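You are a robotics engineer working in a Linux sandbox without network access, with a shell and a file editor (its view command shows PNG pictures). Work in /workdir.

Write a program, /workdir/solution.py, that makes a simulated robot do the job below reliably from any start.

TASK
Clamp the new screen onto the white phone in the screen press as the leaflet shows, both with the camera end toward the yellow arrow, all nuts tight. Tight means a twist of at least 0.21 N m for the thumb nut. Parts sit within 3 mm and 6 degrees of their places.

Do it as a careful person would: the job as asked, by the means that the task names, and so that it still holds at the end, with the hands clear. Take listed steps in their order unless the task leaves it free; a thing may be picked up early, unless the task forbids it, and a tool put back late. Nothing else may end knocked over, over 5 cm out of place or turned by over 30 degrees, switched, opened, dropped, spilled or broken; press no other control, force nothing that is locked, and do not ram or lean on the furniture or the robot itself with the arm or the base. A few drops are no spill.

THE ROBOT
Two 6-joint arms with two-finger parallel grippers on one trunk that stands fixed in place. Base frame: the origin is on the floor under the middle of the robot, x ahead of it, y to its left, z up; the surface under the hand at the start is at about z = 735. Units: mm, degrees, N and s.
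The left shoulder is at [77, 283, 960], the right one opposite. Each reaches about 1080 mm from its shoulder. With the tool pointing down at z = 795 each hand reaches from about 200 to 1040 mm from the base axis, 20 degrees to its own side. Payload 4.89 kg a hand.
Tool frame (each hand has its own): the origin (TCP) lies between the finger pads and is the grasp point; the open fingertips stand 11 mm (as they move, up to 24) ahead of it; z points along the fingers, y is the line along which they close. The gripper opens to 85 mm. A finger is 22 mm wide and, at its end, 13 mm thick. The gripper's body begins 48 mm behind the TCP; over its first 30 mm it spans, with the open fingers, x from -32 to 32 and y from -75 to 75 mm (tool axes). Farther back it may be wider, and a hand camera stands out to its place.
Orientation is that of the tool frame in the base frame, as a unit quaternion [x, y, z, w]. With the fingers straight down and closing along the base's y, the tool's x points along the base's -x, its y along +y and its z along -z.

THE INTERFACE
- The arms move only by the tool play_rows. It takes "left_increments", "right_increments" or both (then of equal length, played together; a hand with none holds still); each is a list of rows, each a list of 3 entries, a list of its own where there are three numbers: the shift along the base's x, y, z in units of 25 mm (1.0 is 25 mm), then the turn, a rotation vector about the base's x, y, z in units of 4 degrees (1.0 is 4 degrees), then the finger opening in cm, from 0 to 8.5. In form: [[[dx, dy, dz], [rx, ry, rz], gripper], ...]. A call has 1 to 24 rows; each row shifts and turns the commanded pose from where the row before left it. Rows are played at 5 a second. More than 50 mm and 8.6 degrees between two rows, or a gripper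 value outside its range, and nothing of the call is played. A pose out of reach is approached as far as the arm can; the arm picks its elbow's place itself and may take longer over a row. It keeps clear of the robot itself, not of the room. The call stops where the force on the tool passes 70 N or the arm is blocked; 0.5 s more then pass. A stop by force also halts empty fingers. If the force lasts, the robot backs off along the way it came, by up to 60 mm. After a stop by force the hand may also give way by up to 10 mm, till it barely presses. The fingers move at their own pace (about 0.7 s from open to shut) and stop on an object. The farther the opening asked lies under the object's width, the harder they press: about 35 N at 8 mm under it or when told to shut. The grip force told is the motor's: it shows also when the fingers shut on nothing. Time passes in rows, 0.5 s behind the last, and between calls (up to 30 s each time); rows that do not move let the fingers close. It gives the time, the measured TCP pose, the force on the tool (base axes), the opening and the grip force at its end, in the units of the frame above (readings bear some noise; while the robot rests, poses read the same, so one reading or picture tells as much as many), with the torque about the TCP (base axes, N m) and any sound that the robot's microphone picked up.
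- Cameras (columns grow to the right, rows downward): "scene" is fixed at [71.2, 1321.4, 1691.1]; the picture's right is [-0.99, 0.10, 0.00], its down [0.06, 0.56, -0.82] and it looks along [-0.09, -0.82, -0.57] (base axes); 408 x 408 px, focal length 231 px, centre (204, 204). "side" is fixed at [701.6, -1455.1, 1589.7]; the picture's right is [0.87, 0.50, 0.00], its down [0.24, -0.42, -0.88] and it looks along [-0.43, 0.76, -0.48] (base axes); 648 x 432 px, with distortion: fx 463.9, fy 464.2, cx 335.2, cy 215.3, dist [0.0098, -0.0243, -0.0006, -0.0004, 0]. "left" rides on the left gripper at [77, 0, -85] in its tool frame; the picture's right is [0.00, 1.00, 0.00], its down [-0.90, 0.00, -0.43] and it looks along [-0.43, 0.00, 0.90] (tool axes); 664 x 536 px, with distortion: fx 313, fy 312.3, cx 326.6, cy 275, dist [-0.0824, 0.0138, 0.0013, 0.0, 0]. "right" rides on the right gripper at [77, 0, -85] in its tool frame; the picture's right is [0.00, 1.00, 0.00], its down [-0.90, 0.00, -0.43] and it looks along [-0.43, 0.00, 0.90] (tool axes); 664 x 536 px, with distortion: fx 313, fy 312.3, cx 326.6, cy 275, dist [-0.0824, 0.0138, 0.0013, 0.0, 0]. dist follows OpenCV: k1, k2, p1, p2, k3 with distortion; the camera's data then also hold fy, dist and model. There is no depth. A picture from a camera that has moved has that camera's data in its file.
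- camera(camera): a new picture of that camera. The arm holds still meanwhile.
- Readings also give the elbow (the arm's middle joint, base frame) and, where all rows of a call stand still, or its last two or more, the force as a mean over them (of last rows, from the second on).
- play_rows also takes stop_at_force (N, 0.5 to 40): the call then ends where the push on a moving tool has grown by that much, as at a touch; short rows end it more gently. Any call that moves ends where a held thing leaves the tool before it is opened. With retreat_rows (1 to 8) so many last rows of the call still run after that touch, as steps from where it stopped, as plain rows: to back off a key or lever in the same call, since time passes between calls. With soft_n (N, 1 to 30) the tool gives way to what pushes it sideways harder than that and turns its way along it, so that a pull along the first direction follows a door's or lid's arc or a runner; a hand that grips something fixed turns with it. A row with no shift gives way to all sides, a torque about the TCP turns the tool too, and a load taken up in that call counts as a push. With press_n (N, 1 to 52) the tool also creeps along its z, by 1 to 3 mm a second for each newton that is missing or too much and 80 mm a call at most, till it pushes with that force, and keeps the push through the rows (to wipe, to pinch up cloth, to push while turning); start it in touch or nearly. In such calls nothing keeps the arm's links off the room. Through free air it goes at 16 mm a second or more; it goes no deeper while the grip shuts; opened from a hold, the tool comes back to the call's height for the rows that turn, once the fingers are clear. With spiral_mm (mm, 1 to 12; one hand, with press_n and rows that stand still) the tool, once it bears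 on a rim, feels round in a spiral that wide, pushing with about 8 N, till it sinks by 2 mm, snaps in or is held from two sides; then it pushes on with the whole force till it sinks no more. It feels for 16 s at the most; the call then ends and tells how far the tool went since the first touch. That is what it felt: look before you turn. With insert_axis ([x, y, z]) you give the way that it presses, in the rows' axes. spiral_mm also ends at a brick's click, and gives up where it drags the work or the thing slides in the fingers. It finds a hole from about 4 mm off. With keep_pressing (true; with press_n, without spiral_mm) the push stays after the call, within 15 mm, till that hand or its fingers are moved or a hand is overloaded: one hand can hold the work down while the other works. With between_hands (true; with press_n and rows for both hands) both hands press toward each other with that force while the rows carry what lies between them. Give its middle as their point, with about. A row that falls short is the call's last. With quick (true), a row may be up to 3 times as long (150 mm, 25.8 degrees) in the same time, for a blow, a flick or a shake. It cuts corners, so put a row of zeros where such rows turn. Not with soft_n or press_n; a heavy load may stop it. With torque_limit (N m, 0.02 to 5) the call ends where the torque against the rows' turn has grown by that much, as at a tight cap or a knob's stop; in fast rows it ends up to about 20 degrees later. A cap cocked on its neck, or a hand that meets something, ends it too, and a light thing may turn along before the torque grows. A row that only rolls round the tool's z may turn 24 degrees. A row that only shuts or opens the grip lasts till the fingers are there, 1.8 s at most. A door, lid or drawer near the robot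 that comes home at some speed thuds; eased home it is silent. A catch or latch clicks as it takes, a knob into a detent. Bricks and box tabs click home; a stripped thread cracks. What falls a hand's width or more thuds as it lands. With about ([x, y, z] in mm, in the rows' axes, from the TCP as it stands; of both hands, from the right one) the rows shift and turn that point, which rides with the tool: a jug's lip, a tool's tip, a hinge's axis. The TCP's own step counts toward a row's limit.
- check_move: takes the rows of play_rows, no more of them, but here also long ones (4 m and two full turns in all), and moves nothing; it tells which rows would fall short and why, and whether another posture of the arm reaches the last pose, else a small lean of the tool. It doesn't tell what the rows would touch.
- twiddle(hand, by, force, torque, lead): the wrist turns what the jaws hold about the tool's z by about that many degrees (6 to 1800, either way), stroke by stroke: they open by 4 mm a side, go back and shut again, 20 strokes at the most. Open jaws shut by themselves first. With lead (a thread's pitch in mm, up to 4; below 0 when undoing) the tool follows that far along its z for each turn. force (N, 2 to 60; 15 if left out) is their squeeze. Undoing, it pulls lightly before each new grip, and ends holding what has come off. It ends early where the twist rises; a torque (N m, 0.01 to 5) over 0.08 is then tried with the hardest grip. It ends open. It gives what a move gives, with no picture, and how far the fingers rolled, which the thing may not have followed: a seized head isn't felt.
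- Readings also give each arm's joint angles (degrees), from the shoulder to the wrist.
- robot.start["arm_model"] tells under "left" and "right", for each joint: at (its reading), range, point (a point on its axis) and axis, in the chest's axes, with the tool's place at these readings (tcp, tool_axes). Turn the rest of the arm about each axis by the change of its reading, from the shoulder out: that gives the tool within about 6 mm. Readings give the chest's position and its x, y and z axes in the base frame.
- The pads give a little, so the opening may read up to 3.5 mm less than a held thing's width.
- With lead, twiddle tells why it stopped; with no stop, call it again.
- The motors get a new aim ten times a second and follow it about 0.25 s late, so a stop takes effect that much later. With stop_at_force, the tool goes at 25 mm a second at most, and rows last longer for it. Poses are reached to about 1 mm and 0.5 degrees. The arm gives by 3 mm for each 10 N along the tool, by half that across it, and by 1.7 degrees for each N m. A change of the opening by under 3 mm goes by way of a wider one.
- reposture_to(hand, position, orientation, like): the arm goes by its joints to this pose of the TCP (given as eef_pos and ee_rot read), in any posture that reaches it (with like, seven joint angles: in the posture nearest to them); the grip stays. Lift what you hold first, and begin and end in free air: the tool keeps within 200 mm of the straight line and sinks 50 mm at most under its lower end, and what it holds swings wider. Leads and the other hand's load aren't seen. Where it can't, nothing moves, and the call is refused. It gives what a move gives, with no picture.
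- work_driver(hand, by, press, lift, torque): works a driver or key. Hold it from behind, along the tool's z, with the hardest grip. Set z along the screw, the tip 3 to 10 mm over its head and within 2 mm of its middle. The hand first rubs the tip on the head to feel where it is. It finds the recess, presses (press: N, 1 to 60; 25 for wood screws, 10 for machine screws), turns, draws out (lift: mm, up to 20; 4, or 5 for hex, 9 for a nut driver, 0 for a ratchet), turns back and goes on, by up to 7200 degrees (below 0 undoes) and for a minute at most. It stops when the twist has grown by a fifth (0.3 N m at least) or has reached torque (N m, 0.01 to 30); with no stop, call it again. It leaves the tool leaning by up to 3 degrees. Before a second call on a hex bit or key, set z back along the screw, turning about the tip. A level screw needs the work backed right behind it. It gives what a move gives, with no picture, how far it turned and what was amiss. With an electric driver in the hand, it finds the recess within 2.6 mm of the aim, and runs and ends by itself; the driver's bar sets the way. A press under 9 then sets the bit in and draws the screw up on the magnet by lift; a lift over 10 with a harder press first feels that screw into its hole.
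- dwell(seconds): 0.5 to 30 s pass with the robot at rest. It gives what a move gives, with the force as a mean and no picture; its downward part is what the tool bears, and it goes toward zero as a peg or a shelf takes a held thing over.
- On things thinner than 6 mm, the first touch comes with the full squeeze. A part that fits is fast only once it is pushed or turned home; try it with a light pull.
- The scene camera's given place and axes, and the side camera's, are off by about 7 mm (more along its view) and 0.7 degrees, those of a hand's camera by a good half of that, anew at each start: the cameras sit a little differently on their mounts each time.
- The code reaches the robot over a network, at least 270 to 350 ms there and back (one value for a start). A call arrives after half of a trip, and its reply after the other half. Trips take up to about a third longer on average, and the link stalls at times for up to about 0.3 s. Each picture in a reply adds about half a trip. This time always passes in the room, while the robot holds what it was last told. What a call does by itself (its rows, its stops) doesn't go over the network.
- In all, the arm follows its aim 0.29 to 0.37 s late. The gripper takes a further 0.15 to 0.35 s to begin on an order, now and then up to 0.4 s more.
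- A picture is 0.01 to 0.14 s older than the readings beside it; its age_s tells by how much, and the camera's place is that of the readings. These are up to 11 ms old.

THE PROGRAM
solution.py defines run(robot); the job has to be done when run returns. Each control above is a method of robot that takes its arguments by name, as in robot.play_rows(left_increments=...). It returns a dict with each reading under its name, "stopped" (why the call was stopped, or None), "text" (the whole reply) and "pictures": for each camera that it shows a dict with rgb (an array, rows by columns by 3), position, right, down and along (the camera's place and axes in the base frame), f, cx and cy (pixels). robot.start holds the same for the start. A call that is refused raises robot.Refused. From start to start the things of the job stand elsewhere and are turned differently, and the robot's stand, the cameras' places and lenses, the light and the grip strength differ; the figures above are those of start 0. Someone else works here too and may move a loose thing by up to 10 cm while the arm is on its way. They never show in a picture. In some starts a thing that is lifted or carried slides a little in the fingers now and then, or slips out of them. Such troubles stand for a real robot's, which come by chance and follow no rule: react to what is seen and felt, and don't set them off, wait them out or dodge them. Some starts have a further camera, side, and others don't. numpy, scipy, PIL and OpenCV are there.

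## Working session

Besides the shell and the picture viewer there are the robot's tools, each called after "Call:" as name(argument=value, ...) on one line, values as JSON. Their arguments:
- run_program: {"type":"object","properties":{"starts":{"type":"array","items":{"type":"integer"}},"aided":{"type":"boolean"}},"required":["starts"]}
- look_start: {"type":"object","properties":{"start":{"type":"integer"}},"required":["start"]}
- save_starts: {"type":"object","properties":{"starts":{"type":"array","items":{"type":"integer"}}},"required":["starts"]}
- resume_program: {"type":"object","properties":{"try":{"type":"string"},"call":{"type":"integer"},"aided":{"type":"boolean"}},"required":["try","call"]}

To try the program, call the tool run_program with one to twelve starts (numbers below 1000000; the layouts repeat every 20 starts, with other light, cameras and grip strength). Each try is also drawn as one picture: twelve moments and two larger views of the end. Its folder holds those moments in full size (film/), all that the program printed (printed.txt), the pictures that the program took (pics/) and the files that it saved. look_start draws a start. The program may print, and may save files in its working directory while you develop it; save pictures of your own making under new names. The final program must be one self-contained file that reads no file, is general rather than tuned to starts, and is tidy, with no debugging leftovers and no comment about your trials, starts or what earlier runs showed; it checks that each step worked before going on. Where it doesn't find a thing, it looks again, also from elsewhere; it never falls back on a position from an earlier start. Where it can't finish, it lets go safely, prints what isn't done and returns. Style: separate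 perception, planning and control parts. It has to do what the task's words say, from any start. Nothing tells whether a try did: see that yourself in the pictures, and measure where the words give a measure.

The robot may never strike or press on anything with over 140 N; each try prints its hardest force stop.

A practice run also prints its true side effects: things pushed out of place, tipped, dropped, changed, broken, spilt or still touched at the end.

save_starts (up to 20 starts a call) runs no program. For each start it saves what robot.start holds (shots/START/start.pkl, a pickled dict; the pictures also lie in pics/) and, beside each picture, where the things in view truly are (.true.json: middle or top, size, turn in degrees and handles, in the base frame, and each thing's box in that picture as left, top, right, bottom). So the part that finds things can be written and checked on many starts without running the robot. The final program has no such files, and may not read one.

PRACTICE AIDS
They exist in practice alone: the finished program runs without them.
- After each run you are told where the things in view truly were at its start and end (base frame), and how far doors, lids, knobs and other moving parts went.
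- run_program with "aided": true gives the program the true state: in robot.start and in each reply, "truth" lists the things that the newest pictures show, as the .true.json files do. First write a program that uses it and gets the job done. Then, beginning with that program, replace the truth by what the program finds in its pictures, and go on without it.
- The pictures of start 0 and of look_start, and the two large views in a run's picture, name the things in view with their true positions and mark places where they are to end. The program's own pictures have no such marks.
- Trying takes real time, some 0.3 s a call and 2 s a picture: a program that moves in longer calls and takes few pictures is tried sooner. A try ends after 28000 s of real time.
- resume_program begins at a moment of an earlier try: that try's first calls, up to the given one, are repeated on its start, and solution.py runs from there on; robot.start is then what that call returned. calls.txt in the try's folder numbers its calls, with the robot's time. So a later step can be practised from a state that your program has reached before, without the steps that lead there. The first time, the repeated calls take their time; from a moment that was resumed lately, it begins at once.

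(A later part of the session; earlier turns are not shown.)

```bash
cd /workdir/dev/src; cat 10_geometry.py 20_things.py 30_view.py
```

```text
import functools
import itertools
import re

import cv2
import numpy as np
from scipy.spatial.transform import Rotation

# =============================================================================
# Geometry (millimetres and degrees throughout)
# =============================================================================

UP = np.array([0.0, 0.0, 1.0])
POINTING_DOWN = np.diag([-1.0, 1.0, -1.0])
HALF_TURN = (0, 0, 0, 0, 0, 180)


def turn(rotation_vector):
    return Rotation.from_rotvec(rotation_vector, degrees=True).as_matrix()


def turn_vector(matrix):
    return Rotation.from_matrix(matrix).as_rotvec(degrees=True)


def wrap(angle, period=360.0):
    return (angle + period / 2) % period - period / 2


def downward(yaw, pitch=0.0):
    """Tool axes with the fingers down and the camera looking toward the heading `yaw`."""
    return turn([0, 0, yaw]) @ turn([0, pitch, 0]) @ POINTING_DOWN


class Pose:
    """A rigid placement: axes R and origin p."""

    def __init__(self, R=None, p=(0, 0, 0)):
        self.R = np.eye(3) if R is None else np.array(R, float)
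        self.p = np.array(p, float)

    @classmethod
    def level(cls, x, y, z, yaw=0.0):
        return cls(turn([0, 0, yaw]), (x, y, z))

    def __matmul__(self, other):
        return Pose(self.R @ other.R, self.apply(other.p))

    def apply(self, points):
        return np.asarray(points, float) @ self.R.T + self.p

    def inverse(self):
        return Pose(self.R.T, -self.R.T @ self.p)

    def shifted(self, shift):
        return Pose(self.R, self.p + shift)

    def at_height(self, z):
        return Pose(self.R, (self.p[0], self.p[1], z))

    def raised(self, height):
        return self.shifted(height * UP)

    def advanced(self, distance):
        """Shifted along its own z."""
        return self.shifted(distance * self.R[:, 2])

    def levelled(self):
        return Pose.level(*self.p, self.yaw)

    def nudged(self, step):
        """Shifted along and turned about its own axes."""
        return self @ Pose(turn(step[3:]), step[:3])

    def gap_to(self, other):
        """Distance and angle to another pose."""
        return np.linalg.norm(other.p - self.p), np.linalg.norm(turn_vector(self.R.T @ other.R))

    @property
    def yaw(self):
        return np.degrees(np.arctan2(self.R[1, 0], self.R[0, 0]))

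    @property
    def heading(self):
        """Of a tool that points down: where its camera looks."""
        return wrap(self.yaw + 180)

    @property
    def tilt(self):
        return np.degrees(np.arccos(min(1.0, abs(self.R[2, 2]))))


def rounded_box(length, width, radius, centre=(0.0, 0.0)):
    """Anticlockwise outline of a rectangle with round corners."""
    corners = []
    for k, (sx, sy) in enumerate([(1, 1), (-1, 1), (-1, -1), (1, -1)]):
        angles = np.radians(90 * k + np.linspace(0, 90, 5 if radius else 1))
        middle = [sx * (length / 2 - radius), sy * (width / 2 - radius)]
        corners.append(middle + radius * np.c_[np.cos(angles), np.sin(angles)])
    return np.vstack(corners) + centre


def circle(radius, centre=(0.0, 0.0), sides=24):
    angles = (np.arange(sides) + 0.5) * 2 * np.pi / sides
    return radius / np.cos(np.pi / sides) * np.c_[np.cos(angles), np.sin(angles)] + centre


def lifted(outline, z):
    return np.c_[outline, np.full(len(outline), float(z))]


def lookup(cells, layer):
    """A raster's values at (column, row) places; beyond the raster those of its border."""
    columns = np.clip(np.rint(cells[..., 0]).astype(int), 0, layer.shape[1] - 1)
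    return layer[np.clip(np.rint(cells[..., 1]).astype(int), 0, layer.shape[0] - 1), columns]


# =============================================================================
# What the things and the gripper look like
#
# A thing's frame has its origin in the middle of its top face, z up and x along
# its length: toward the camera end of phone and screen, toward the press's arrow.
# =============================================================================

ALWAYS, WALL_HIDDEN, WALL_SEEN = 0, -1, 1
BRIGHTER, EITHER, DARKER = 1, 0, -1
HOLE = "hole"


def edge_points(outline, z=0.0, inside=EITHER, when=ALWAYS, spacing=3.0, closed=True):
    """Rows of (point, outward normal, brightness inside, when it shows) along an outline."""
    outline = np.asarray(outline, float)
    ends = np.roll(outline, -1, axis=0) if closed else outline[1:]
    rows = []
    for a, b in zip(outline, ends):
        length = np.linalg.norm(b - a)
        along = (b - a) / length
        count = max(1, int(length / spacing))
        for share in (np.arange(count) + 0.5) / count:
            rows.append([*(a + share * (b - a)), z, along[1], -along[0], 0.0, inside, when])
    return np.array(rows)


def patch(x0, x1, y0, y1):
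    return rounded_box(x1 - x0, y1 - y0, 0, ((x0 + x1) / 2, (y0 + y1) / 2))


def within(outline, points):
    """How deep each point lies inside a convex anticlockwise outline; below 0 is outside."""
    sides = np.roll(outline, -1, axis=0) - outline
    inward = sides[:, ::-1] * [-1, 1] / np.linalg.norm(sides, axis=1, keepdims=True)
    return ((points[..., None, :2] - outline) * inward).sum(-1).min(-1)


def colour_patches(paint):
    """Sample points, colour and weight for each painted area; a weight below 0 marks
    where the rim's colour must not show: in the holes and in a ring around the thing."""
    outline, rim = paint[0]
    half = outline.max(0) + 8
    step = np.sqrt(half.prod()) / 24
    points = np.array(list(itertools.product(*[np.arange(-h, h, step) for h in half])))
    depths = [within(area, points) for area, _ in paint]
    areas = [np.all([depths[k] > 1.5] + [depth < -1.5 for depth in depths[k + 1:]], axis=0) for k in range(len(paint))]
    holes = [area for area, (_, colour) in zip(areas, paint) if colour == HOLE]
    patches = [(area, colour, 1.0) for area, (_, colour) in zip(areas, paint) if colour not in (None, HOLE)]
    patches += [(np.any(holes, axis=0), rim, -1.0)] if holes else []
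    patches += [((depths[0] < -3.5) & (depths[0] > -7), rim, -0.4 if holes else -1.0)]
    shuffle = np.random.default_rng(0).permutation
    return [(shuffle(points[area])[:60], colour, weight) for area, colour, weight in patches]


class Shape:
    """An upright prism under its top face."""

    def __init__(self, outline, height):
        self.outline, self.height = outline, height
        self.length, self.width = np.ptp(outline, axis=0)

    def body(self, pose, margin=0.0):
        """Corner points of its volume, those of the top face first."""
        outline = self.outline * (1 + 2 * margin / np.array([self.length, self.width]))
        return pose.apply(np.vstack([lifted(outline, 0), lifted(outline, -self.height)]))


class Kind(Shape):
    """Shape and looks of one kind of thing; `paint` lists (outline, colour) from the bottom up."""

    def __init__(self, name, height, paint, edges, symmetry, count=1):
        super().__init__(paint[0][0], height)
        self.name, self.count = name, count
        self.patches = colour_patches(paint)
        self.edges = np.vstack(edges)
        self.symmetry = symmetry        # the turn after which it looks the same
        self.is_round = symmetry < 90


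STUD, STUDS = Shape(circle(4, sides=8), 61.0), [(36, 46), (-36, -46), (36, -46), (-36, 46)]
GUIDE, GUIDES = Shape(rounded_box(14, 15, 0), 23.0), [(x, y) for x in (59.6, -59.6) for y in (26.1, -26.1)]
RIB, RIBS = Shape(rounded_box(4, 34, 0), 7.0), [(x, y) for x in (69.5, 136.5) for y in (-180, -90, 0, 90, 180)]
THREAD_PITCH, THREAD_ENTRY = 1.25, 5.75      # a nut meets the thread that far above its seat
SCREEN_MARKS = np.array([(52, 14.3), (52, 14.3), (52, -4), (52, 0), (52, 4)])

_slab = rounded_box(124, 58, 8)
_board, _battery = patch(38.7, 55.2, -23, 23), patch(-38, 29.4, -5, 20.3)
_glass = patch(-44.7, 44.7, -24.8, 24.8)
_bar = rounded_box(113.4, 19.8, 4)
_bar_holes = [circle(4.5, (x, 0), 32) for x in (46, -46)]
_nut, _ring, _bore = circle(13.15, sides=10) @ turn([0, 0, 18])[:2, :2].T, circle(9.5), circle(4.5, sides=20)
_base, _mat = rounded_box(169.4, 129.4, 8), rounded_box(374, 494, 0)
_arrow = np.array([[68.85, -11.35], [83.3, 0], [68.85, 11.35]])
_guides = [np.array([[66.6, 19], [66.6, 33.6], [52.5, 33.6]])[::sx * sy] * (sx, sy)
           for sx in (1, -1) for sy in (1, -1)]

BED = Kind("red bed", 5, [(_slab, "red")], [edge_points(_slab)], 180)
PHONE = Kind("phone", 6, [(_slab, "pale"), (_board, "green"), (_battery, "grey")],
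             [edge_points(_slab, 0, BRIGHTER), edge_points(_battery, 0, DARKER),
              edge_points(_board, 0, DARKER)], 360)
SCREEN = Kind("screen", 2, [(_slab, "pale"), (_glass, "dark")],
              [edge_points(_slab), edge_points(_glass, 0, DARKER)], 360)
PAD = Kind("yellow pad", 5, [(_slab, "yellow")], [edge_points(_slab)], 180)
PLATE = Kind("pressure plate", 10, [(_slab, "pale"), (_glass, "pale"), (_battery, "pale")],
             [edge_points(_slab, 0, BRIGHTER)], 180)
BAR = Kind("cross bar", 8, [(_bar, "orange")] + [(hole, HOLE) for hole in _bar_holes],
           [edge_points(_bar)] + [edge_points(hole) for hole in _bar_holes], 180, 2)
BUFFER = Kind("buffer", 12, [(_ring, "rubber"), (_bore, HOLE)],
              [edge_points(_ring, 0, EITHER, WALL_HIDDEN), edge_points(_ring, 0, BRIGHTER, WALL_SEEN),
               edge_points(_ring, -12, EITHER, WALL_SEEN), edge_points(_bore, 0, DARKER)], 15, 4)
NUT = Kind("thumb nut", 14, [(_nut, "brass"), (_bore, HOLE)],
           [edge_points(_nut, spacing=2), edge_points(_bore, 0, DARKER)], 36, 4)
PRESS = Kind("press", 14, [(_base, "grey"), (rounded_box(136, 72, 8), None), (_arrow, "yellow")],
             [edge_points(_base, 0, EITHER, WALL_HIDDEN, 4), edge_points(_arrow, 0, BRIGHTER)]
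             + [edge_points(guide, GUIDE.height, BRIGHTER, closed=False) for guide in _guides]
             + [edge_points(circle(3.07, stud, 14), STUD.height, BRIGHTER, WALL_HIDDEN) for stud in STUDS], 360)
MAT = Kind("mat", 2, [(_mat, None)],
           [edge_points(_mat, spacing=12)]
           + [edge_points(RIB.outline + rib, RIB.height, BRIGHTER) for rib in RIBS], 360)
LAYERS = [BED, PHONE, SCREEN, PAD, PLATE]
PARTS = LAYERS + [BAR, BUFFER, NUT]
SOLIDS = {BUFFER: [BUFFER.body(Pose())],        # the convex pieces of the parts that can fall on their side
          NUT: [Shape(_nut, 9).body(Pose()), Shape(circle(7.5), NUT.height).body(Pose())]}


class Thing:
    """One thing of a kind at a pose; `quality` tells how well the pictures bear that out."""

    def __init__(self, kind, pose, quality=1.0):
        self.kind, self.pose, self.quality = kind, pose, quality

    def body(self, margin=0.0):
        return self.kind.body(self.pose, margin)

    def footprint(self, margin=0.0):
        return self.body(margin)[:len(self.kind.outline), :2]

    def top_at(self, points):
        """The height of its top face's plane over the given places."""
        normal = self.pose.R[:, 2]
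        return self.pose.p[2] - (points[..., :2] - self.pose.p[:2]) @ normal[:2] / normal[2]

    def overlap(self, other, margin=0.0):
        """Area and middle of the part of the table that both of them stand over."""
        area, corners = cv2.intersectConvexConvex(self.footprint(margin).astype(np.float32),
                                                  other.footprint().astype(np.float32))
        return area, corners.reshape(-1, 2).mean(0) if area > 0 else None


def clearest(things):
    return max(things, key=lambda thing: thing.quality, default=None)


def standing_on(pose, shape, places):
    """Things of one shape that stand at places given in a frame: ribs on the mat, studs and guides on the press."""
    return [Thing(shape, pose.nudged([x, y, shape.height, 0, 0, 0])) for x, y in places]


def uprights(press):
    return standing_on(press, STUD, STUDS) + standing_on(press, GUIDE, GUIDES)


FULL_OPENING = 85.0
CAMERA_PLACE = np.array([77.0, 0.0, -85.0])     # in the tool frame
CLEAR_SIGHT = np.array([-0.25, 0.0, 0.968])     # toward the middle of what the fingers leave of the picture


def tip_reach(opening):
    """How far the fingertips stand ahead of the TCP; they swing on an arc."""
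    return 24.5 - 0.96 * (57 - np.sqrt(57 ** 2 - (opening / 2 - 5.1) ** 2))


def hand_sections(opening):
    """The hand as convex blocks in the tool frame, each a list of (half x, y from, y to, z)."""
    y, tip = opening / 2, tip_reach(opening)
    finger = [[(11, y, y + 7, tip), (11, y, y + 7, tip - 39)],
              [(8, y + 6, y + 13, tip - 3), (13, y + 5, y + 18, tip - 39)],
              [(13, y + 2, y + 18, tip - 39), (10, y + 2, y + 38, tip - 53), (20, 4, 30, -60)],
              [(13, y + 22, max(y + 41, 70), tip - 54), (15, 35, 78, -75)]]
    blocks = [[(x, side * a, side * b, z) for x, a, b, z in block] for block in finger for side in (1, -1)]
    return blocks + [[(13, -38, 38, -48), (32, -40, 40, -62), (38, -45, 45, -80)]]


def hand_blocks(opening):
    """Corner points of each block of the hand."""
    return [np.array([(sx * x, y, z) for x, a, b, z in block for sx in (1, -1) for y in (a, b)], float)
            for block in hand_sections(opening)]


def hand_points(opening):
    """Points that fill the hand and its camera, to test them against the surroundings."""
    def span(a, b, step):
        return np.linspace(a, b, int(abs(b - a) / step) + 2)

    points = list(itertools.product(span(55, 105, 12), span(-25, 25, 12), [-75]))
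    for block in hand_sections(opening):
        for lower, upper in zip(np.array(block), np.array(block[1:])):
            for share in np.linspace(0, 1, 4):
                x, a, b, z = lower + share * (upper - lower)
                points += itertools.product(span(-x, x, 7), span(a, b, 7), [z])
    return np.array(points)


@functools.lru_cache(maxsize=None)
def swept_by_hand(width, opening):
    """The points of the hand both open and closed on a width, with the fingertips at z = 0."""
    return np.vstack([hand_points(w) - tip_reach(w) * UP for w in (opening, width + 2)])


# =============================================================================
# Perception: cameras and model fitting
# =============================================================================

class Mount:
    """How a hand camera really sits: a lever from the TCP and a twist, in its reported axes."""

    SPREAD = np.array([4.0, 4.0, 7.0, 0.4, 0.4, 0.4])

    def __init__(self, picture, tool):
        axes = reported_axes(picture)
        self.nominal = np.r_[axes.T @ (np.array(picture["position"]) - tool.p), 0, 0, 0]
        self.values = self.nominal.copy()
        self.calibrated = False


def reported_axes(picture):
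    u, _, vt = np.linalg.svd(np.array([picture["right"], picture["down"], picture["along"]]).T)
    return u @ vt


class View:
    """One picture with the geometry that belongs to it; a fixed camera has no tool."""

    def __init__(self, picture, tool=None, opening=None, mount=None):
        self.image = np.asarray(picture["rgb"])[..., :3].astype(np.float32)
        self.focal = np.array([picture["f"], picture.get("fy", picture["f"])])
        self.centre = np.array([picture["cx"], picture["cy"]])
        self.distortion = np.array(picture.get("dist", np.zeros(5)), float)
        self.axes, self.tool = reported_axes(picture), tool or Pose()
        self.mount = mount or Mount(picture, self.tool)
        self.colours = {}
        self.free = np.zeros(self.image.shape[:2], np.uint8)
        self.free[3:-3, 3:-3] = 1
        if tool:
            self.free = self.without([tool.apply(block) for block in hand_blocks(opening)], 5)

    def camera(self, values=None):
        values = self.mount.values if values is None else values
        return Pose(self.axes @ turn(values[3:]), self.tool.p + self.axes @ values[:3])

    def project(self, points, camera=None):
        """Pixels of base-frame points; points out of sight land far outside the picture."""
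        local = (camera or self.camera()).inverse().apply(points)
        depth = np.maximum(local[..., 2], 1.0)
        x, y = local[..., 0] / depth, local[..., 1] / depth
        k1, k2, p1, p2, k3 = self.distortion
        r2 = np.minimum(x * x + y * y, 3.0)
        gain = 1 + r2 * (k1 + r2 * (k2 + r2 * k3))
        u = x * gain + 2 * p1 * x * y + p2 * (r2 + 2 * x * x)
        v = y * gain + 2 * p2 * x * y + p1 * (r2 + 2 * y * y)
        return np.clip(np.stack([u, v], -1) * self.focal + self.centre, -4000, 4000)

    def without(self, bodies, margin=2):
        """The mask of usable pixels, less those that the given convex bodies cover."""
        if not len(bodies):
            return self.free
        covered = np.zeros_like(self.free)
        for body in bodies:
            between = (body[:, None] + body[None]).reshape(-1, 3) / 2
            cv2.fillConvexPoly(covered, cv2.convexHull(self.project(between).round().astype(np.int32)), 1)
        return self.free & (1 - cv2.dilate(covered, np.ones((2 * margin + 1,) * 2, np.uint8)))

    def sample(self, pixels, method=cv2.INTER_LINEAR):
        pixels = pixels.astype(np.float32)
        return cv2.remap(self.image, pixels[..., 0], pixels[..., 1], method)

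    def shows(self, pixels, mask=None):
        mask = self.free if mask is None else mask
        return lookup(pixels, mask) > 0

    def nearest_edges(self, pixels, normals, inside, reach):
        """Offset along each normal to the best colour edge, and that edge's strength."""
        steps = np.arange(-reach - 1, reach + 1.01, 0.5)
        line = pixels[:, None] + steps[None, :, None] * normals[:, None]
        across = 0.7 * (normals[:, ::-1] * [1, -1])[:, None]
        profile = sum(self.sample(line + k * across, method=cv2.INTER_CUBIC) for k in (-1, 0, 1)) / 3
        change = profile[:, 2:] - profile[:, :-2]
        strength = np.linalg.norm(change, axis=2) * (change.sum(2) * inside[:, None] <= 0)
        before, here, after = strength[:, :-2], strength[:, 1:-1], strength[:, 2:]
        steps = steps[2:-2]
        merit = np.where((here >= before) & (here > after), here * np.exp(-(steps / reach) ** 2), 0)
        best = (np.arange(len(pixels)), merit.argmax(1))
        bend = np.minimum(before[best] - 2 * here[best] + after[best], -1e-6)
        offset = steps[best[1]] + np.clip(0.25 * (before[best] - after[best]) / bend, -0.25, 0.25)
        return offset, np.where(merit[best] > 0, here[best], 0)


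class Match:
    """The edge points of a thing paired with the edges that one view shows."""

    MIN_STRENGTH = 9.0

    def __init__(self, kind, pose, view, mask, reach):
        camera = view.camera()
        points, outward = pose.apply(kind.edges[:, :3]), kind.edges[:, 3:6] @ pose.R.T
        pixels = view.project(points, camera)
        along = view.project(points + 0.1 * np.cross(pose.R[:, 2], outward), camera) - pixels
        normals = along[:, ::-1] * [-1, 1] / (np.linalg.norm(along, axis=1, keepdims=True) + 1e-9)
        facing = ((camera.p - points) * outward).sum(1)
        expected = view.shows(pixels, mask) & (facing * kind.edges[:, 7] >= 0)
        offset, strength = view.nearest_edges(pixels, normals, kind.edges[:, 6], reach)
        found = expected & (strength > self.MIN_STRENGTH)
        self.view, self.expected, self.found = view, expected, found
        self.points, self.normals = kind.edges[found, :3], normals[found]
        self.targets = (pixels + offset[:, None] * normals)[found]

    def errors(self, pose, mount_values=None):
        pixels = self.view.project(pose.apply(self.points), self.view.camera(mount_values))
        return ((pixels - self.targets) * self.normals).sum(1)

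    def agreeing(self, pose):
        """For each edge point, whether the view shows an edge just there."""
        close = self.found.copy()
        close[self.found] = np.abs(self.errors(pose)) < 0.9
        return close


WIDE, NARROW = (7, 5, 3, 2, 1.5, 1.5), (3, 2, 1.5, 1.5)
LOOSE = (20, 20, 8, 10, 10, 20)
LEVEL = (20, 20, 0.01, 0.01, 0.01, 20)
UPRIGHT = (20, 20, 10, 0.01, 0.01, 20)
NEARLY_LEVEL = (20, 20, 0.2, 1, 1, 20)
STEADY = (1.5, 1.5, 0.1, 0.1, 0.1, 1.5)
SEATED = (1, 1, 0.5, 0.3, 0.3, 2)
ON_THREAD = (0.3, 0.3, 5, 1, 1, 20)


def fit_pose(kind, guess, views, spread=LOOSE, reaches=WIDE, hidden_by=(), mount=None):
    """Refine a pose on the edges in the views; `spread` is how far each of its six
    coordinates may be off. With `mount`, that camera is calibrated along with it.
    The quality of the resulting thing is the share of its edges that the views show."""
    masks = [view.without(hidden_by) for view in views]
    weight = 1 / np.r_[spread, Mount.SPREAD if mount else []]
    state = np.r_[np.zeros(6), mount.values - mount.nominal if mount else []]

    def errors(matches, x):
        pose = guess.nudged(x[:6])
        return np.concatenate([m.errors(pose, mount.nominal + x[6:] if mount else None) for m in matches])

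    for reach in reaches:
        matches = [Match(kind, guess.nudged(state[:6]), view, mask, reach) for view, mask in zip(views, masks)]
        error = errors(matches, state)
        slope = np.array([errors(matches, state + 0.01 * unit) - error for unit in np.eye(len(state))]).T / 0.01
        step = np.zeros(len(state))
        for scale in (1.0, 0.6, 0.4, 0.3, 0.25):
            trust = 1 / (1 + ((error + slope @ step) / (scale * reach)) ** 2)
            step = -np.linalg.solve((slope.T * trust) @ slope + np.diag(weight ** 2),
                                    (slope.T * trust) @ error + weight ** 2 * state)
        state = state + step
        if mount:
            mount.values = mount.nominal + state[6:]
    pose = guess.nudged(state[:6])
    agreeing, expected = np.sum([(m.agreeing(pose).sum(), m.expected.sum()) for m in matches], axis=0)
    return Thing(kind, pose, agreeing / max(expected, 12))
```

```bash
cd /workdir/dev/src; cat 40_find.py 45_bench.py
```

```text
# =============================================================================
# Perception: finding the mat and the things on it
# =============================================================================

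class Grid:
    """A level grid of points, to lay pictures out as seen from above."""

    def __init__(self, frame, size, step):
        self.frame, self.step = frame, step
        self.half = np.ceil(np.array(size) / 2 / step).astype(int)
        xs, ys = np.meshgrid(*[np.arange(-n, n + 1) * step for n in self.half])
        self.points = frame.apply(np.stack([xs, ys, np.zeros_like(xs)], -1))
        self.shape = xs.shape

    def cells(self, points):
        """Column and row of base-frame points."""
        return (points[..., :2] - self.frame.p[:2]) @ self.frame.R[:2, :2] / self.step + self.half

    def cover(self, outline):
        mask = np.zeros(self.shape, np.uint8)
        cv2.fillConvexPoly(mask, cv2.convexHull((self.cells(outline) * 16).round().astype(np.int32)), 1, shift=4)
        return mask > 0

    def disc(self, radius):
        return cv2.getStructuringElement(cv2.MORPH_ELLIPSE, (2 * int(round(radius / self.step)) + 1,) * 2)

    def without_specks(self, mask, radius):
        return cv2.morphologyEx(mask.astype(np.uint8), cv2.MORPH_OPEN, self.disc(radius)) > 0


MIN_QUALITY = 0.6       # under this, a sighting is not believed
MAT_COLOUR = np.array([84.0, 140.0, 194.0])
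ANY_HUE = (-60, 300)
COLOURS = {  # ranges of hue, saturation and value, once the light is evened out on the mat
    "blue": [(195, 232, 0.3, 1, 0.12, 9)],
    "wood": [(12, 45, 0.25, 0.8, 0.25, 9)],
    "red": [(-14, 12, 0.35, 1, 0.45, 9)],
    "orange": [(10, 34, 0.4, 1, 0.6, 9)],
    "yellow": [(37, 85, 0.2, 1, 0.5, 9)],
    "green": [(90, 170, 0.15, 1, 0.3, 9)],
    "brass": [(35, 100, 0.2, 1, 0.55, 9), (*ANY_HUE, 0, 0.25, 0.72, 9)],
    "pale": [(*ANY_HUE, 0, 0.27, 0.6, 9)],
    "grey": [(*ANY_HUE, 0, 0.3, 0.2, 0.62)],
    "rubber": [(*ANY_HUE, 0, 0.35, 0.2, 0.45)],
    "dark": [(*ANY_HUE, 0, 0.4, 0, 0.8)]}


def hue_saturation_value(image):
    smooth = cv2.GaussianBlur(image.astype(np.float32), (0, 0), 0.6)
    hue, saturation, value = cv2.split(cv2.cvtColor(smooth / 255, cv2.COLOR_RGB2HSV))
    return np.dstack([(hue + 60) % 360 - 60, saturation, value])


def in_range(channels, limits):
    return cv2.inRange(channels, limits[::2], limits[1::2]) > 0


def mat_pixels(view):
    return in_range(hue_saturation_value(view.image), (198, 228, 0.47, 1, 0.15, 9)) & (view.free > 0)


def colour_mask(view, colour):
    """The pixels of a view that have the named colour."""
    if not view.colours:
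        mat = mat_pixels(view)
        gain = MAT_COLOUR / np.median(view.image[mat], axis=0) if mat.sum() > 2000 else 1.0
        channels = hue_saturation_value(view.image * gain)
        for name, ranges in COLOURS.items():
            view.colours[name] = np.any([in_range(channels, limits) for limits in ranges], axis=0)
    return view.colours[colour]


def find_mat(views, level):
    """The rough pose of the blue mat, or None."""
    grid = Grid(Pose(p=(600, 0, level)), (1200, 2000), 4.0)
    blue = np.any([lookup(view.project(grid.points), mat_pixels(view)) for view in views], axis=0)
    blue = cv2.morphologyEx(grid.without_specks(blue, 4).astype(np.uint8), cv2.MORPH_CLOSE, grid.disc(30))
    _, labels, stats, _ = cv2.connectedComponentsWithStats(blue)
    areas = stats[1:, cv2.CC_STAT_AREA] * grid.step ** 2
    if not len(areas) or areas.max() < 150 ** 2:
        return None
    centre, size, yaw = cv2.minAreaRect(grid.points[labels == areas.argmax() + 1][:, :2].astype(np.float32))
    return Pose.level(*centre, level, wrap(yaw + 90 * (size[0] > size[1]), 180))


def fit_mat(guess, views, hidden_by):
    """The mat's exact pose, turned so that the model's ribs lie on the real ones."""
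    poses = guess, guess.nudged(HALF_TURN)
    return clearest(fit_pose(MAT, pose, views, LEVEL, (5, 4) + NARROW, hidden_by) for pose in poses).pose


class TopView:
    """What several views show on one level plane, as the share of each colour in each cell."""

    def __init__(self, views, frame, size):
        self.views, self.grid, self.maps = views, Grid(frame, size, 2.0), {}
        self.pixels = [view.project(self.grid.points) for view in views]
        self.weights = []
        for view, pixels in zip(views, self.pixels):
            ray = view.camera().p - self.grid.points
            steep = ray[..., 2] / np.linalg.norm(ray, axis=-1)
            self.weights.append(view.shows(pixels) * steep ** 6)
        self.total = np.sum(self.weights, axis=0)

    def share(self, colour):
        if colour not in self.maps:
            votes = sum(weight * lookup(pixels, colour_mask(view, colour))
                        for view, pixels, weight in zip(self.views, self.pixels, self.weights))
            share = np.where(self.total > 0, votes / (self.total + 1e-9), 0.3).astype(np.float32)
            self.maps[colour] = cv2.GaussianBlur(share, (0, 0), 0.7)
        return self.maps[colour]

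    def proposals(self, kind):
        """Poses at which the colours look like this kind of thing, best first."""
        grid, stride, border = self.grid, 1 if kind.width < 40 else 2, int(kind.length / 2)
        painted = np.max([self.share(colour) for _, colour, weight in kind.patches if weight > 0], axis=0)
        reach = max(1, int(kind.width / grid.step / 1.5)) | 1
        seeds = np.argwhere(cv2.blur(painted, (reach, reach))[::stride, ::stride] > 0.45)[:, ::-1] * stride
        strides = np.array([1, grid.shape[1] + 2 * border])
        places = (seeds + border) @ strides
        yaws = [0] if kind.is_round else np.arange(0, kind.symmetry, 5)
        scores = np.ones((len(yaws), len(seeds)), np.float32)
        for points, colour, weight in kind.patches[::-1]:
            layer = np.pad(self.share(colour), border, constant_values=0.3).ravel()
            for row, yaw in zip(scores, yaws):
                alive = row > 0.45
                offsets = np.rint(points[:32] @ turn([0, 0, yaw])[:2, :2].T / grid.step).astype(int) @ strides
                share = layer[offsets[:, None] + places[alive]].mean(0).clip(0, 1)
                row[alive] *= (share if weight > 0 else 1 + weight * share) ** (1.5 / len(kind.patches))
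        off_mat = -within(MAT.outline, (seeds - grid.half) * grid.step)
        scores = (scores > 0.45) * (scores + 0.1 * (off_mat < 25))
        while scores.any():
            best, seed = np.unravel_index(scores.argmax(), scores.shape)
            place = grid.points[seeds[seed, 1], seeds[seed, 0]]
            yield Pose.level(*place, grid.frame.yaw + yaws[best])
            apart = (seeds - seeds[seed]) * grid.step @ turn([0, 0, yaws[best]])[:2, :2]
            scores[:, (abs(apart) < (0.7 * kind.length, 0.7 * kind.width)).all(1)] = 0


def colour_share(colour, points, views, masks):
    """The share of the points that the views show in a colour; None if too few of them are in sight."""
    hits = []
    for view, mask in zip(views, masks):
        pixels = view.project(points)
        hits.extend(lookup(pixels[view.shows(pixels, mask)], colour_mask(view, colour)))
    return np.mean(hits) if len(hits) > 0.2 * len(points) else None


def colour_score(kind, pose, views, hidden_by=()):
    """The share of sample points with the right colour, in the patch where it is lowest."""
    if kind is PRESS:
        hidden_by = [*hidden_by, *(part.body(1) for part in uprights(pose))]
    masks, shares = [view.without(hidden_by) for view in views], []
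    for points, colour, weight in kind.patches:
        share = colour_share(colour, pose.apply(lifted(points, 0)), views, masks)
        if share is not None:
            shares.append(share if weight > 0 else 1 + 0.7 * weight * share)
    return min(shares, default=0.0)


def share_in_sight(thing, view, mask=None):
    return view.shows(view.project(thing.pose.apply(thing.kind.edges[:, :3])), mask).mean()


def screen_faces_forward(pose, views):
    """Whether the screen's lens and slot are at the pose's +x end rather than at the other."""
    def darkness(end):
        contrast = []
        for view in views:
            marks, frame = (view.project(end.apply(lifted(SCREEN_MARKS + (dx, 0), 0))) for dx in (0, 5.5))
            if view.shows(marks).all() and view.shows(frame).all():
                dark, light = (view.sample(pixels[None])[0].mean() for pixels in (marks, frame))
                contrast.append(1 - dark / max(light, 1))
        return np.mean(contrast) if contrast else 0.15

    return darkness(pose) >= darkness(pose.nudged(HALF_TURN))


def confirm(kind, guess, views, spread, reaches=WIDE, hidden_by=()):
    """The thing fitted from a guess, with a quality from its edges and its colours."""
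    views = [view for view in views if share_in_sight(Thing(kind, guess), view) > 0.25]
    if not views:
        return Thing(kind, guess, 0.0)
    fit = fit_pose(kind, guess, views, spread, reaches, hidden_by)
    pose = fit.pose
    if kind is SCREEN and not screen_faces_forward(pose, views):
        pose = pose.nudged(HALF_TURN)
    return Thing(kind, pose, fit.quality * min(1.0, colour_score(kind, pose, views, hidden_by) / 0.7))


def confirm_loose(kind, guess, views, hidden_by):
    """As `confirm`, for a part that may lie aslant on something."""
    stereo = sum(share_in_sight(Thing(kind, guess), view) > 0.5 for view in views) > 1
    spread = LOOSE if stereo or kind in LAYERS else NEARLY_LEVEL
    best = confirm(kind, guess, views, spread, WIDE, hidden_by)
    if kind in LAYERS and 0.15 < best.quality < 0.88:
        level = best.pose.levelled()
        for roll, pitch in (12, 0), (-12, 0), (0, 9), (0, -9):
            other = confirm(kind, level.nudged([0, 0, 2, roll, pitch, 0]), views, spread, WIDE, hidden_by)
            if other.quality > best.quality + 0.03:
                best = other
    return best


def follow(thing, views, hidden_by):
    """A known thing as new views show it; it keeps its height and slant unless it has moved."""
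    steady = confirm(thing.kind, thing.pose, views, STEADY, NARROW, hidden_by)
    if steady.quality > 0.85:
        return steady
    moved = confirm_loose(thing.kind, thing.pose, views, hidden_by)
    if moved.quality > max(steady.quality + 0.05, MIN_QUALITY):
        return moved
    if steady.quality < MIN_QUALITY and colour_score(thing.kind, thing.pose, views, hidden_by) > 0.45:
        return Thing(thing.kind, thing.pose, MIN_QUALITY)
    return steady


def fit_silhouette(kind, place, views, hidden_by):
    """A round part that lies on its side near a place on the mat, in the pose that best covers
    all that is not blue there. Its quality is how little of the mat shows inside its outline."""
    grid, evidence, fits = Grid(Pose(p=place + 10 * UP), (70, 70), 1.0), [], []
    for view in views:
        pixels = view.project(grid.points)
        shown, blueness = view.shows(pixels, view.without(hidden_by, 1)), view.sample(pixels) @ [-1, 0, 1]
        ray = view.camera().p - place
        votes = np.sign(0.45 * np.percentile(blueness[shown], 70) - blueness) if shown.any() else 0
        evidence.append(votes * shown * (ray[2] / np.linalg.norm(ray)) ** 3)
    for tilt, yaw in itertools.product((90, 50), range(0, 360, 10)):
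        pose = Pose(turn([0, 0, yaw]) @ turn([0, tilt, 0]))
        corners = pose.apply(np.vstack(SOLIDS[kind]))
        pose = pose.shifted(place - np.r_[corners.mean(0)[:2], corners[:, 2].min()])
        scores, most = np.zeros(grid.shape), 1.0
        for view, votes in zip(views, evidence):
            eye = view.camera().p
            rays = [pose.apply(solid) - eye for solid in SOLIDS[kind]]
            outline = np.any([grid.cover(eye + ray * (grid.frame.p[2] - eye[2]) / ray[:, 2:]) for ray in rays], axis=0)
            scores += cv2.filter2D(votes, -1, outline.astype(float), borderType=cv2.BORDER_CONSTANT)
            most += np.abs(votes[outline]).sum()
        scores[np.linalg.norm(grid.points - grid.frame.p, axis=-1) > 9] = 0
        best = np.unravel_index(scores.argmax(), grid.shape)
        fits.append((scores[best], Thing(kind, pose.shifted(grid.points[best] - grid.frame.p), scores[best] / most)))
    return max(fits, key=lambda pair: pair[0])[1]


def share_shown_over(thing, other, views):
    """How much of a thing's outline shows where it crosses another thing; None if out of sight."""
    crossing = within(other.footprint(), thing.pose.apply(thing.kind.edges[:, :3])) > 1.5
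    matches = [Match(thing.kind, thing.pose, view, view.free, 1.5) for view in views]
    expected = sum(match.expected[crossing].sum() for match in matches)
    return sum(match.agreeing(thing.pose)[crossing].sum() for match in matches) / expected if expected > 3 else None


def coincide(one, other):
    """Whether two sightings can only be one and the same thing."""
    if one.kind is not other.kind and not (one.kind in LAYERS and other.kind in LAYERS):
        return False
    shared = one.overlap(other)[0] / (one.kind.length * one.kind.width)
    return shared > (0.4 if one.kind is other.kind else 0.8)


class Bench:
    """What is known of the mat, the press, the parts in the press and the loose parts."""

    SEARCH_MARGIN = 80.0

    def __init__(self, mat):
        self.lay_mat(mat)
        self.press = None
        self.loose = []
        self.fallen = []        # round parts that lie on their side
        self.mounted = []       # posed in the press's frame
        self.views = []         # those of the last update
        self.failures = []      # pairs of a thing and the tool pose at which handling it went wrong

    def lay_mat(self, mat):
        self.mat, self.level = mat, mat.p[2]
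        self.grid = Grid(mat.raised(5), (MAT.length + 300, MAT.width + 300), 1.5)
        self.unexplained = np.zeros(self.grid.shape, bool)          # on the mat
        self.clutter = ~self.grid.cover(MAT.body(mat, 15))          # around it, where no bare table was seen

    def ribs(self):
        return standing_on(self.mat, RIB, RIBS)

    def press_parts(self):
        return [Thing(PRESS, self.press)] + uprights(self.press)

    def stud_bodies(self):
        return [stud.body() for stud in standing_on(self.press, STUD, STUDS)]

    def placed(self, seat):
        """A thing given in the press's frame, in the base frame."""
        return Thing(seat.kind, self.press @ seat.pose)

    def stack(self):
        return [self.placed(seat) for seat in self.mounted]

    def stack_bodies(self):
        return [thing.body(0.5) for thing in self.stack()]

    def of_kind(self, kind):
        return [thing for thing in self.loose if thing.kind is kind]

    def failures_at(self, thing):
        return [tool for missed, tool in self.failures
                if missed.kind is thing.kind and np.linalg.norm(missed.pose.p - thing.pose.p) < thing.kind.width / 2]

    def top_view(self, views, height):
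        size = np.array([MAT.length, MAT.width]) + 2 * self.SEARCH_MARGIN
        return TopView(views, self.mat.raised(height), size)

    def measure_press(self, views, hidden_by=()):
        """Follow the press in new views; tells whether it stands where it was."""
        hidden_by = list(hidden_by) + self.stack_bodies()
        seen = fit_pose(PRESS, self.press, views, LEVEL, NARROW, hidden_by)
        if seen.quality < 0.7:
            seen = clearest([seen, confirm(PRESS, self.press, views, LEVEL, (10,) + WIDE, hidden_by)])
        if seen.quality > 0.5:
            self.press = seen.pose
        return seen.quality > 0.5

    def find_press(self, views):
        """Search the views for the press; tells whether it is there."""
        if self.press and self.measure_press(views):
            return True
        found = [confirm(PRESS, guess, views, LEVEL if self.mounted else UPRIGHT, (12, 9) + WIDE)
                 for guess in itertools.islice(self.top_view(views, PRESS.height).proposals(PRESS), 4)]
        best = clearest(found)
        if best is None or best.quality < 0.3:
            return False
        self.press = best.pose
        return True

    def calibrate(self, mount, views):
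        """Fit a hand camera's mount and the press to each other; tells whether they agree."""
        tries, hidden_by = [], self.stack_bodies()
        for depth in 0, 7, -7, 14, -14:
            mount.values = mount.nominal + [0, 0, depth, 0, 0, 0]
            guess = fit_pose(PRESS, self.press, views, UPRIGHT, (12, 9) + WIDE, hidden_by).pose
            tries.append((fit_pose(PRESS, guess, views, UPRIGHT, (14, 10) + WIDE, hidden_by, mount), mount.values))
            if tries[-1][0].quality > 0.92:
                break
        seen, mount.values = max(tries, key=lambda pair: pair[0].quality)
        self.press, mount.calibrated = seen.pose.levelled(), seen.quality > 0.8
        return mount.calibrated

    def measure_mat(self, views):
        """Place the mat exactly, level with the foot of the press."""
        guess = find_mat(views, self.press.p[2] - PRESS.height) or self.mat
        self.lay_mat(fit_mat(guess, views, [thing.body(1) for thing in self.press_parts() + self.loose]))

    def update(self, views, heights=()):
        """Find the loose parts in the views; those out of sight stay as they are known.
        `heights` above the mat are searched as well, for a part that fell on the press."""
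        in_sight = [thing for thing in self.loose if any(self.in_sight(thing, view) for view in views)]
        unseen = [thing for thing in self.loose if thing not in in_sight]
        found = [follow(thing, views, self.stud_bodies()) for thing in in_sight]
        for height in (None, *heights):
            top_view = self.top_view(views, height or 10.0)
            for kind in PARTS:
                found += self.search(kind, top_view, self.distinct(found, unseen) + self.stack(), not height)
        self.loose = [self.grounded(thing) for thing in self.distinct(found, unseen)]
        self.views = views
        self.mark_unexplained(views)

    def in_sight(self, thing, view):
        beside_press = thing.overlap(Thing(PRESS, self.press))[0] == 0
        blockers = [part.body() for part in self.press_parts() + self.stack()] if beside_press else []
        return share_in_sight(thing, view, view.without(blockers, 0)) > 0.7

    def search(self, kind, top_view, known, on_mat):
        """Sightings of a kind, beyond those that are clearly known, until there are enough."""
        def is_new(guess):
            on_press = within(Thing(PRESS, self.press).footprint(), guess.p) > 0
            return not (on_mat and on_press) and not any(coincide(Thing(kind, guess), thing) for thing in clear)

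        clear, found = [thing for thing in known if thing.quality > 0.8], []
        guesses = filter(is_new, top_view.proposals(kind))
        while sum(thing.kind is kind for thing in clear) < kind.count and len(found) < 3 * kind.count + 1:
            guess = next(guesses, None)
            if guess is None:
                break
            if on_mat and kind not in LAYERS:
                guess = guess.at_height(self.level + kind.height)
            seen = confirm_loose(kind, guess, top_view.views, self.stud_bodies())
            seen.quality *= any(share_in_sight(seen, view) > 0.6 for view in top_view.views)
            found.append(seen)
            if seen.quality > 0.8 and not any(coincide(seen, thing) for thing in clear):
                clear.append(seen)
        return found

    def find_fallen(self, kind):
        """Search the unexplained spots of the last views for a round part on its side."""
        hidden_by = [thing.body(1) for thing in self.loose + self.stack() + self.press_parts()]
        count, labels = cv2.connectedComponents(self.unexplained.astype(np.uint8))
        self.fallen = []
        for spot in (self.grid.points[labels == label] for label in range(1, count)):
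            if 60 < len(spot) * self.grid.step ** 2 < 800:
                thing = fit_silhouette(kind, np.r_[spot.mean(0)[:2], self.level], self.views, hidden_by)
                top_view = TopView(self.views, Pose(p=thing.body().mean(0)), (10, 10))
                if thing.quality > 0.55 and (top_view.share("dark").mean() > 0.5) == (kind is BUFFER):
                    self.fallen.append(thing)

    def distinct(self, found, unseen):
        """The best sightings, with no thing twice and no more of a kind than there are."""
        kept, stack = [], self.stack()
        found = sorted((thing for thing in found if thing.quality >= MIN_QUALITY), key=lambda t: -t.quality)
        for thing in sorted(found + unseen, key=lambda t: t.quality < 0.75):
            rivals = kept + [part for part in stack if part.kind is thing.kind or thing.quality < 0.75]
            if sum(other.kind is thing.kind for other in rivals) < thing.kind.count and thing.pose.tilt < 50:
                if not any(coincide(thing, other) for other in rivals):
                    kept.append(thing)
        return kept

    def grounded(self, thing):
        """The thing, raised if it was measured as sunk into the mat or the table."""
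        floor = self.level - MAT.height * (within(MAT.body(self.mat)[:4, :2], thing.pose.p) < 0)
        return Thing(thing.kind, thing.pose.at_height(max(thing.pose.p[2], floor + thing.kind.height)), thing.quality)

    def mark_unexplained(self, views):
        """Note where the mat and the table are covered by something that is none of the known things."""
        grid, known = self.grid, [thing.body(1.5) for thing in self.loose + self.stack() + self.press_parts()]
        seen, blue, wood = np.zeros((3, *grid.shape), bool)
        for view in views:
            pixels = view.project(grid.points)
            shown = view.shows(pixels, view.without(known))
            seen |= shown
            blue |= shown & lookup(pixels, colour_mask(view, "blue"))
            wood |= shown & lookup(pixels, colour_mask(view, "wood"))
        vacant = ~np.any([grid.cover(body) for body in known], axis=0)
        strange = np.where(seen, ~blue, self.unexplained) & grid.cover(MAT.body(self.mat, -6))
        self.unexplained = grid.without_specks(strange & vacant, 1.5)
        self.clutter = grid.without_specks(self.clutter & ~wood & vacant, 8)

    def lies_on(self, upper, lower):
        """Whether one thing rests on another: by whose outline shows there, else by their heights."""
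        area, middle = lower.overlap(upper)
        if upper is lower or area < 2:
            return False
        shown = share_shown_over(upper, lower, self.views), share_shown_over(lower, upper, self.views)
        if None not in shown and abs(shown[0] - shown[1]) > 0.3:
            return shown[0] > shown[1]
        return upper.top_at(middle) > lower.top_at(middle)

    def covers(self, thing):
        return [other for other in self.loose if self.lies_on(other, thing)]

    def seen_in(self, seat, views):
        """The part that the views show in a seat, or None; a nut may stand anywhere on its stud."""
        kind, place = seat.kind, self.placed(seat).pose
        hidden_by = [part.body() for part in uprights(self.press)] if kind in LAYERS else self.stud_bodies()
        if kind is BUFFER:      # black on dark grey, it shows best by hiding the bar under it
            foot = place.apply(lifted(kind.patches[0][0], -kind.height))
            hidden = colour_share("dark", foot, views, [view.without(hidden_by) for view in views]) or 0.0
            return Thing(kind, place, hidden) if hidden > 0.6 else None
        if kind is NUT:
            guesses = [place.nudged([0, 0, z, 0, 0, yaw]) for z in (0, 6, 12) for yaw in (0, 18)]
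            spread, highest = ON_THREAD, 16.0
        else:
            guesses, spread, highest = [place], SEATED, 3.0
        seen = clearest(confirm(kind, guess, views, spread, WIDE[1:], hidden_by) for guess in guesses)
        offset = place.inverse() @ seen.pose
        in_line = kind.is_round or (abs(wrap(offset.yaw, kind.symmetry)) < 4 and offset.tilt < 4)
        in_place = np.linalg.norm(offset.p[:2]) < 2.5 and -4 < offset.p[2] < highest
        return seen if seen.quality > 0.5 and in_line and in_place else None

    def mount(self, seat):
        if seat not in self.mounted:
            self.mounted.append(seat)
        self.loose = [thing for thing in self.loose if not coincide(thing, self.placed(seat))]
```

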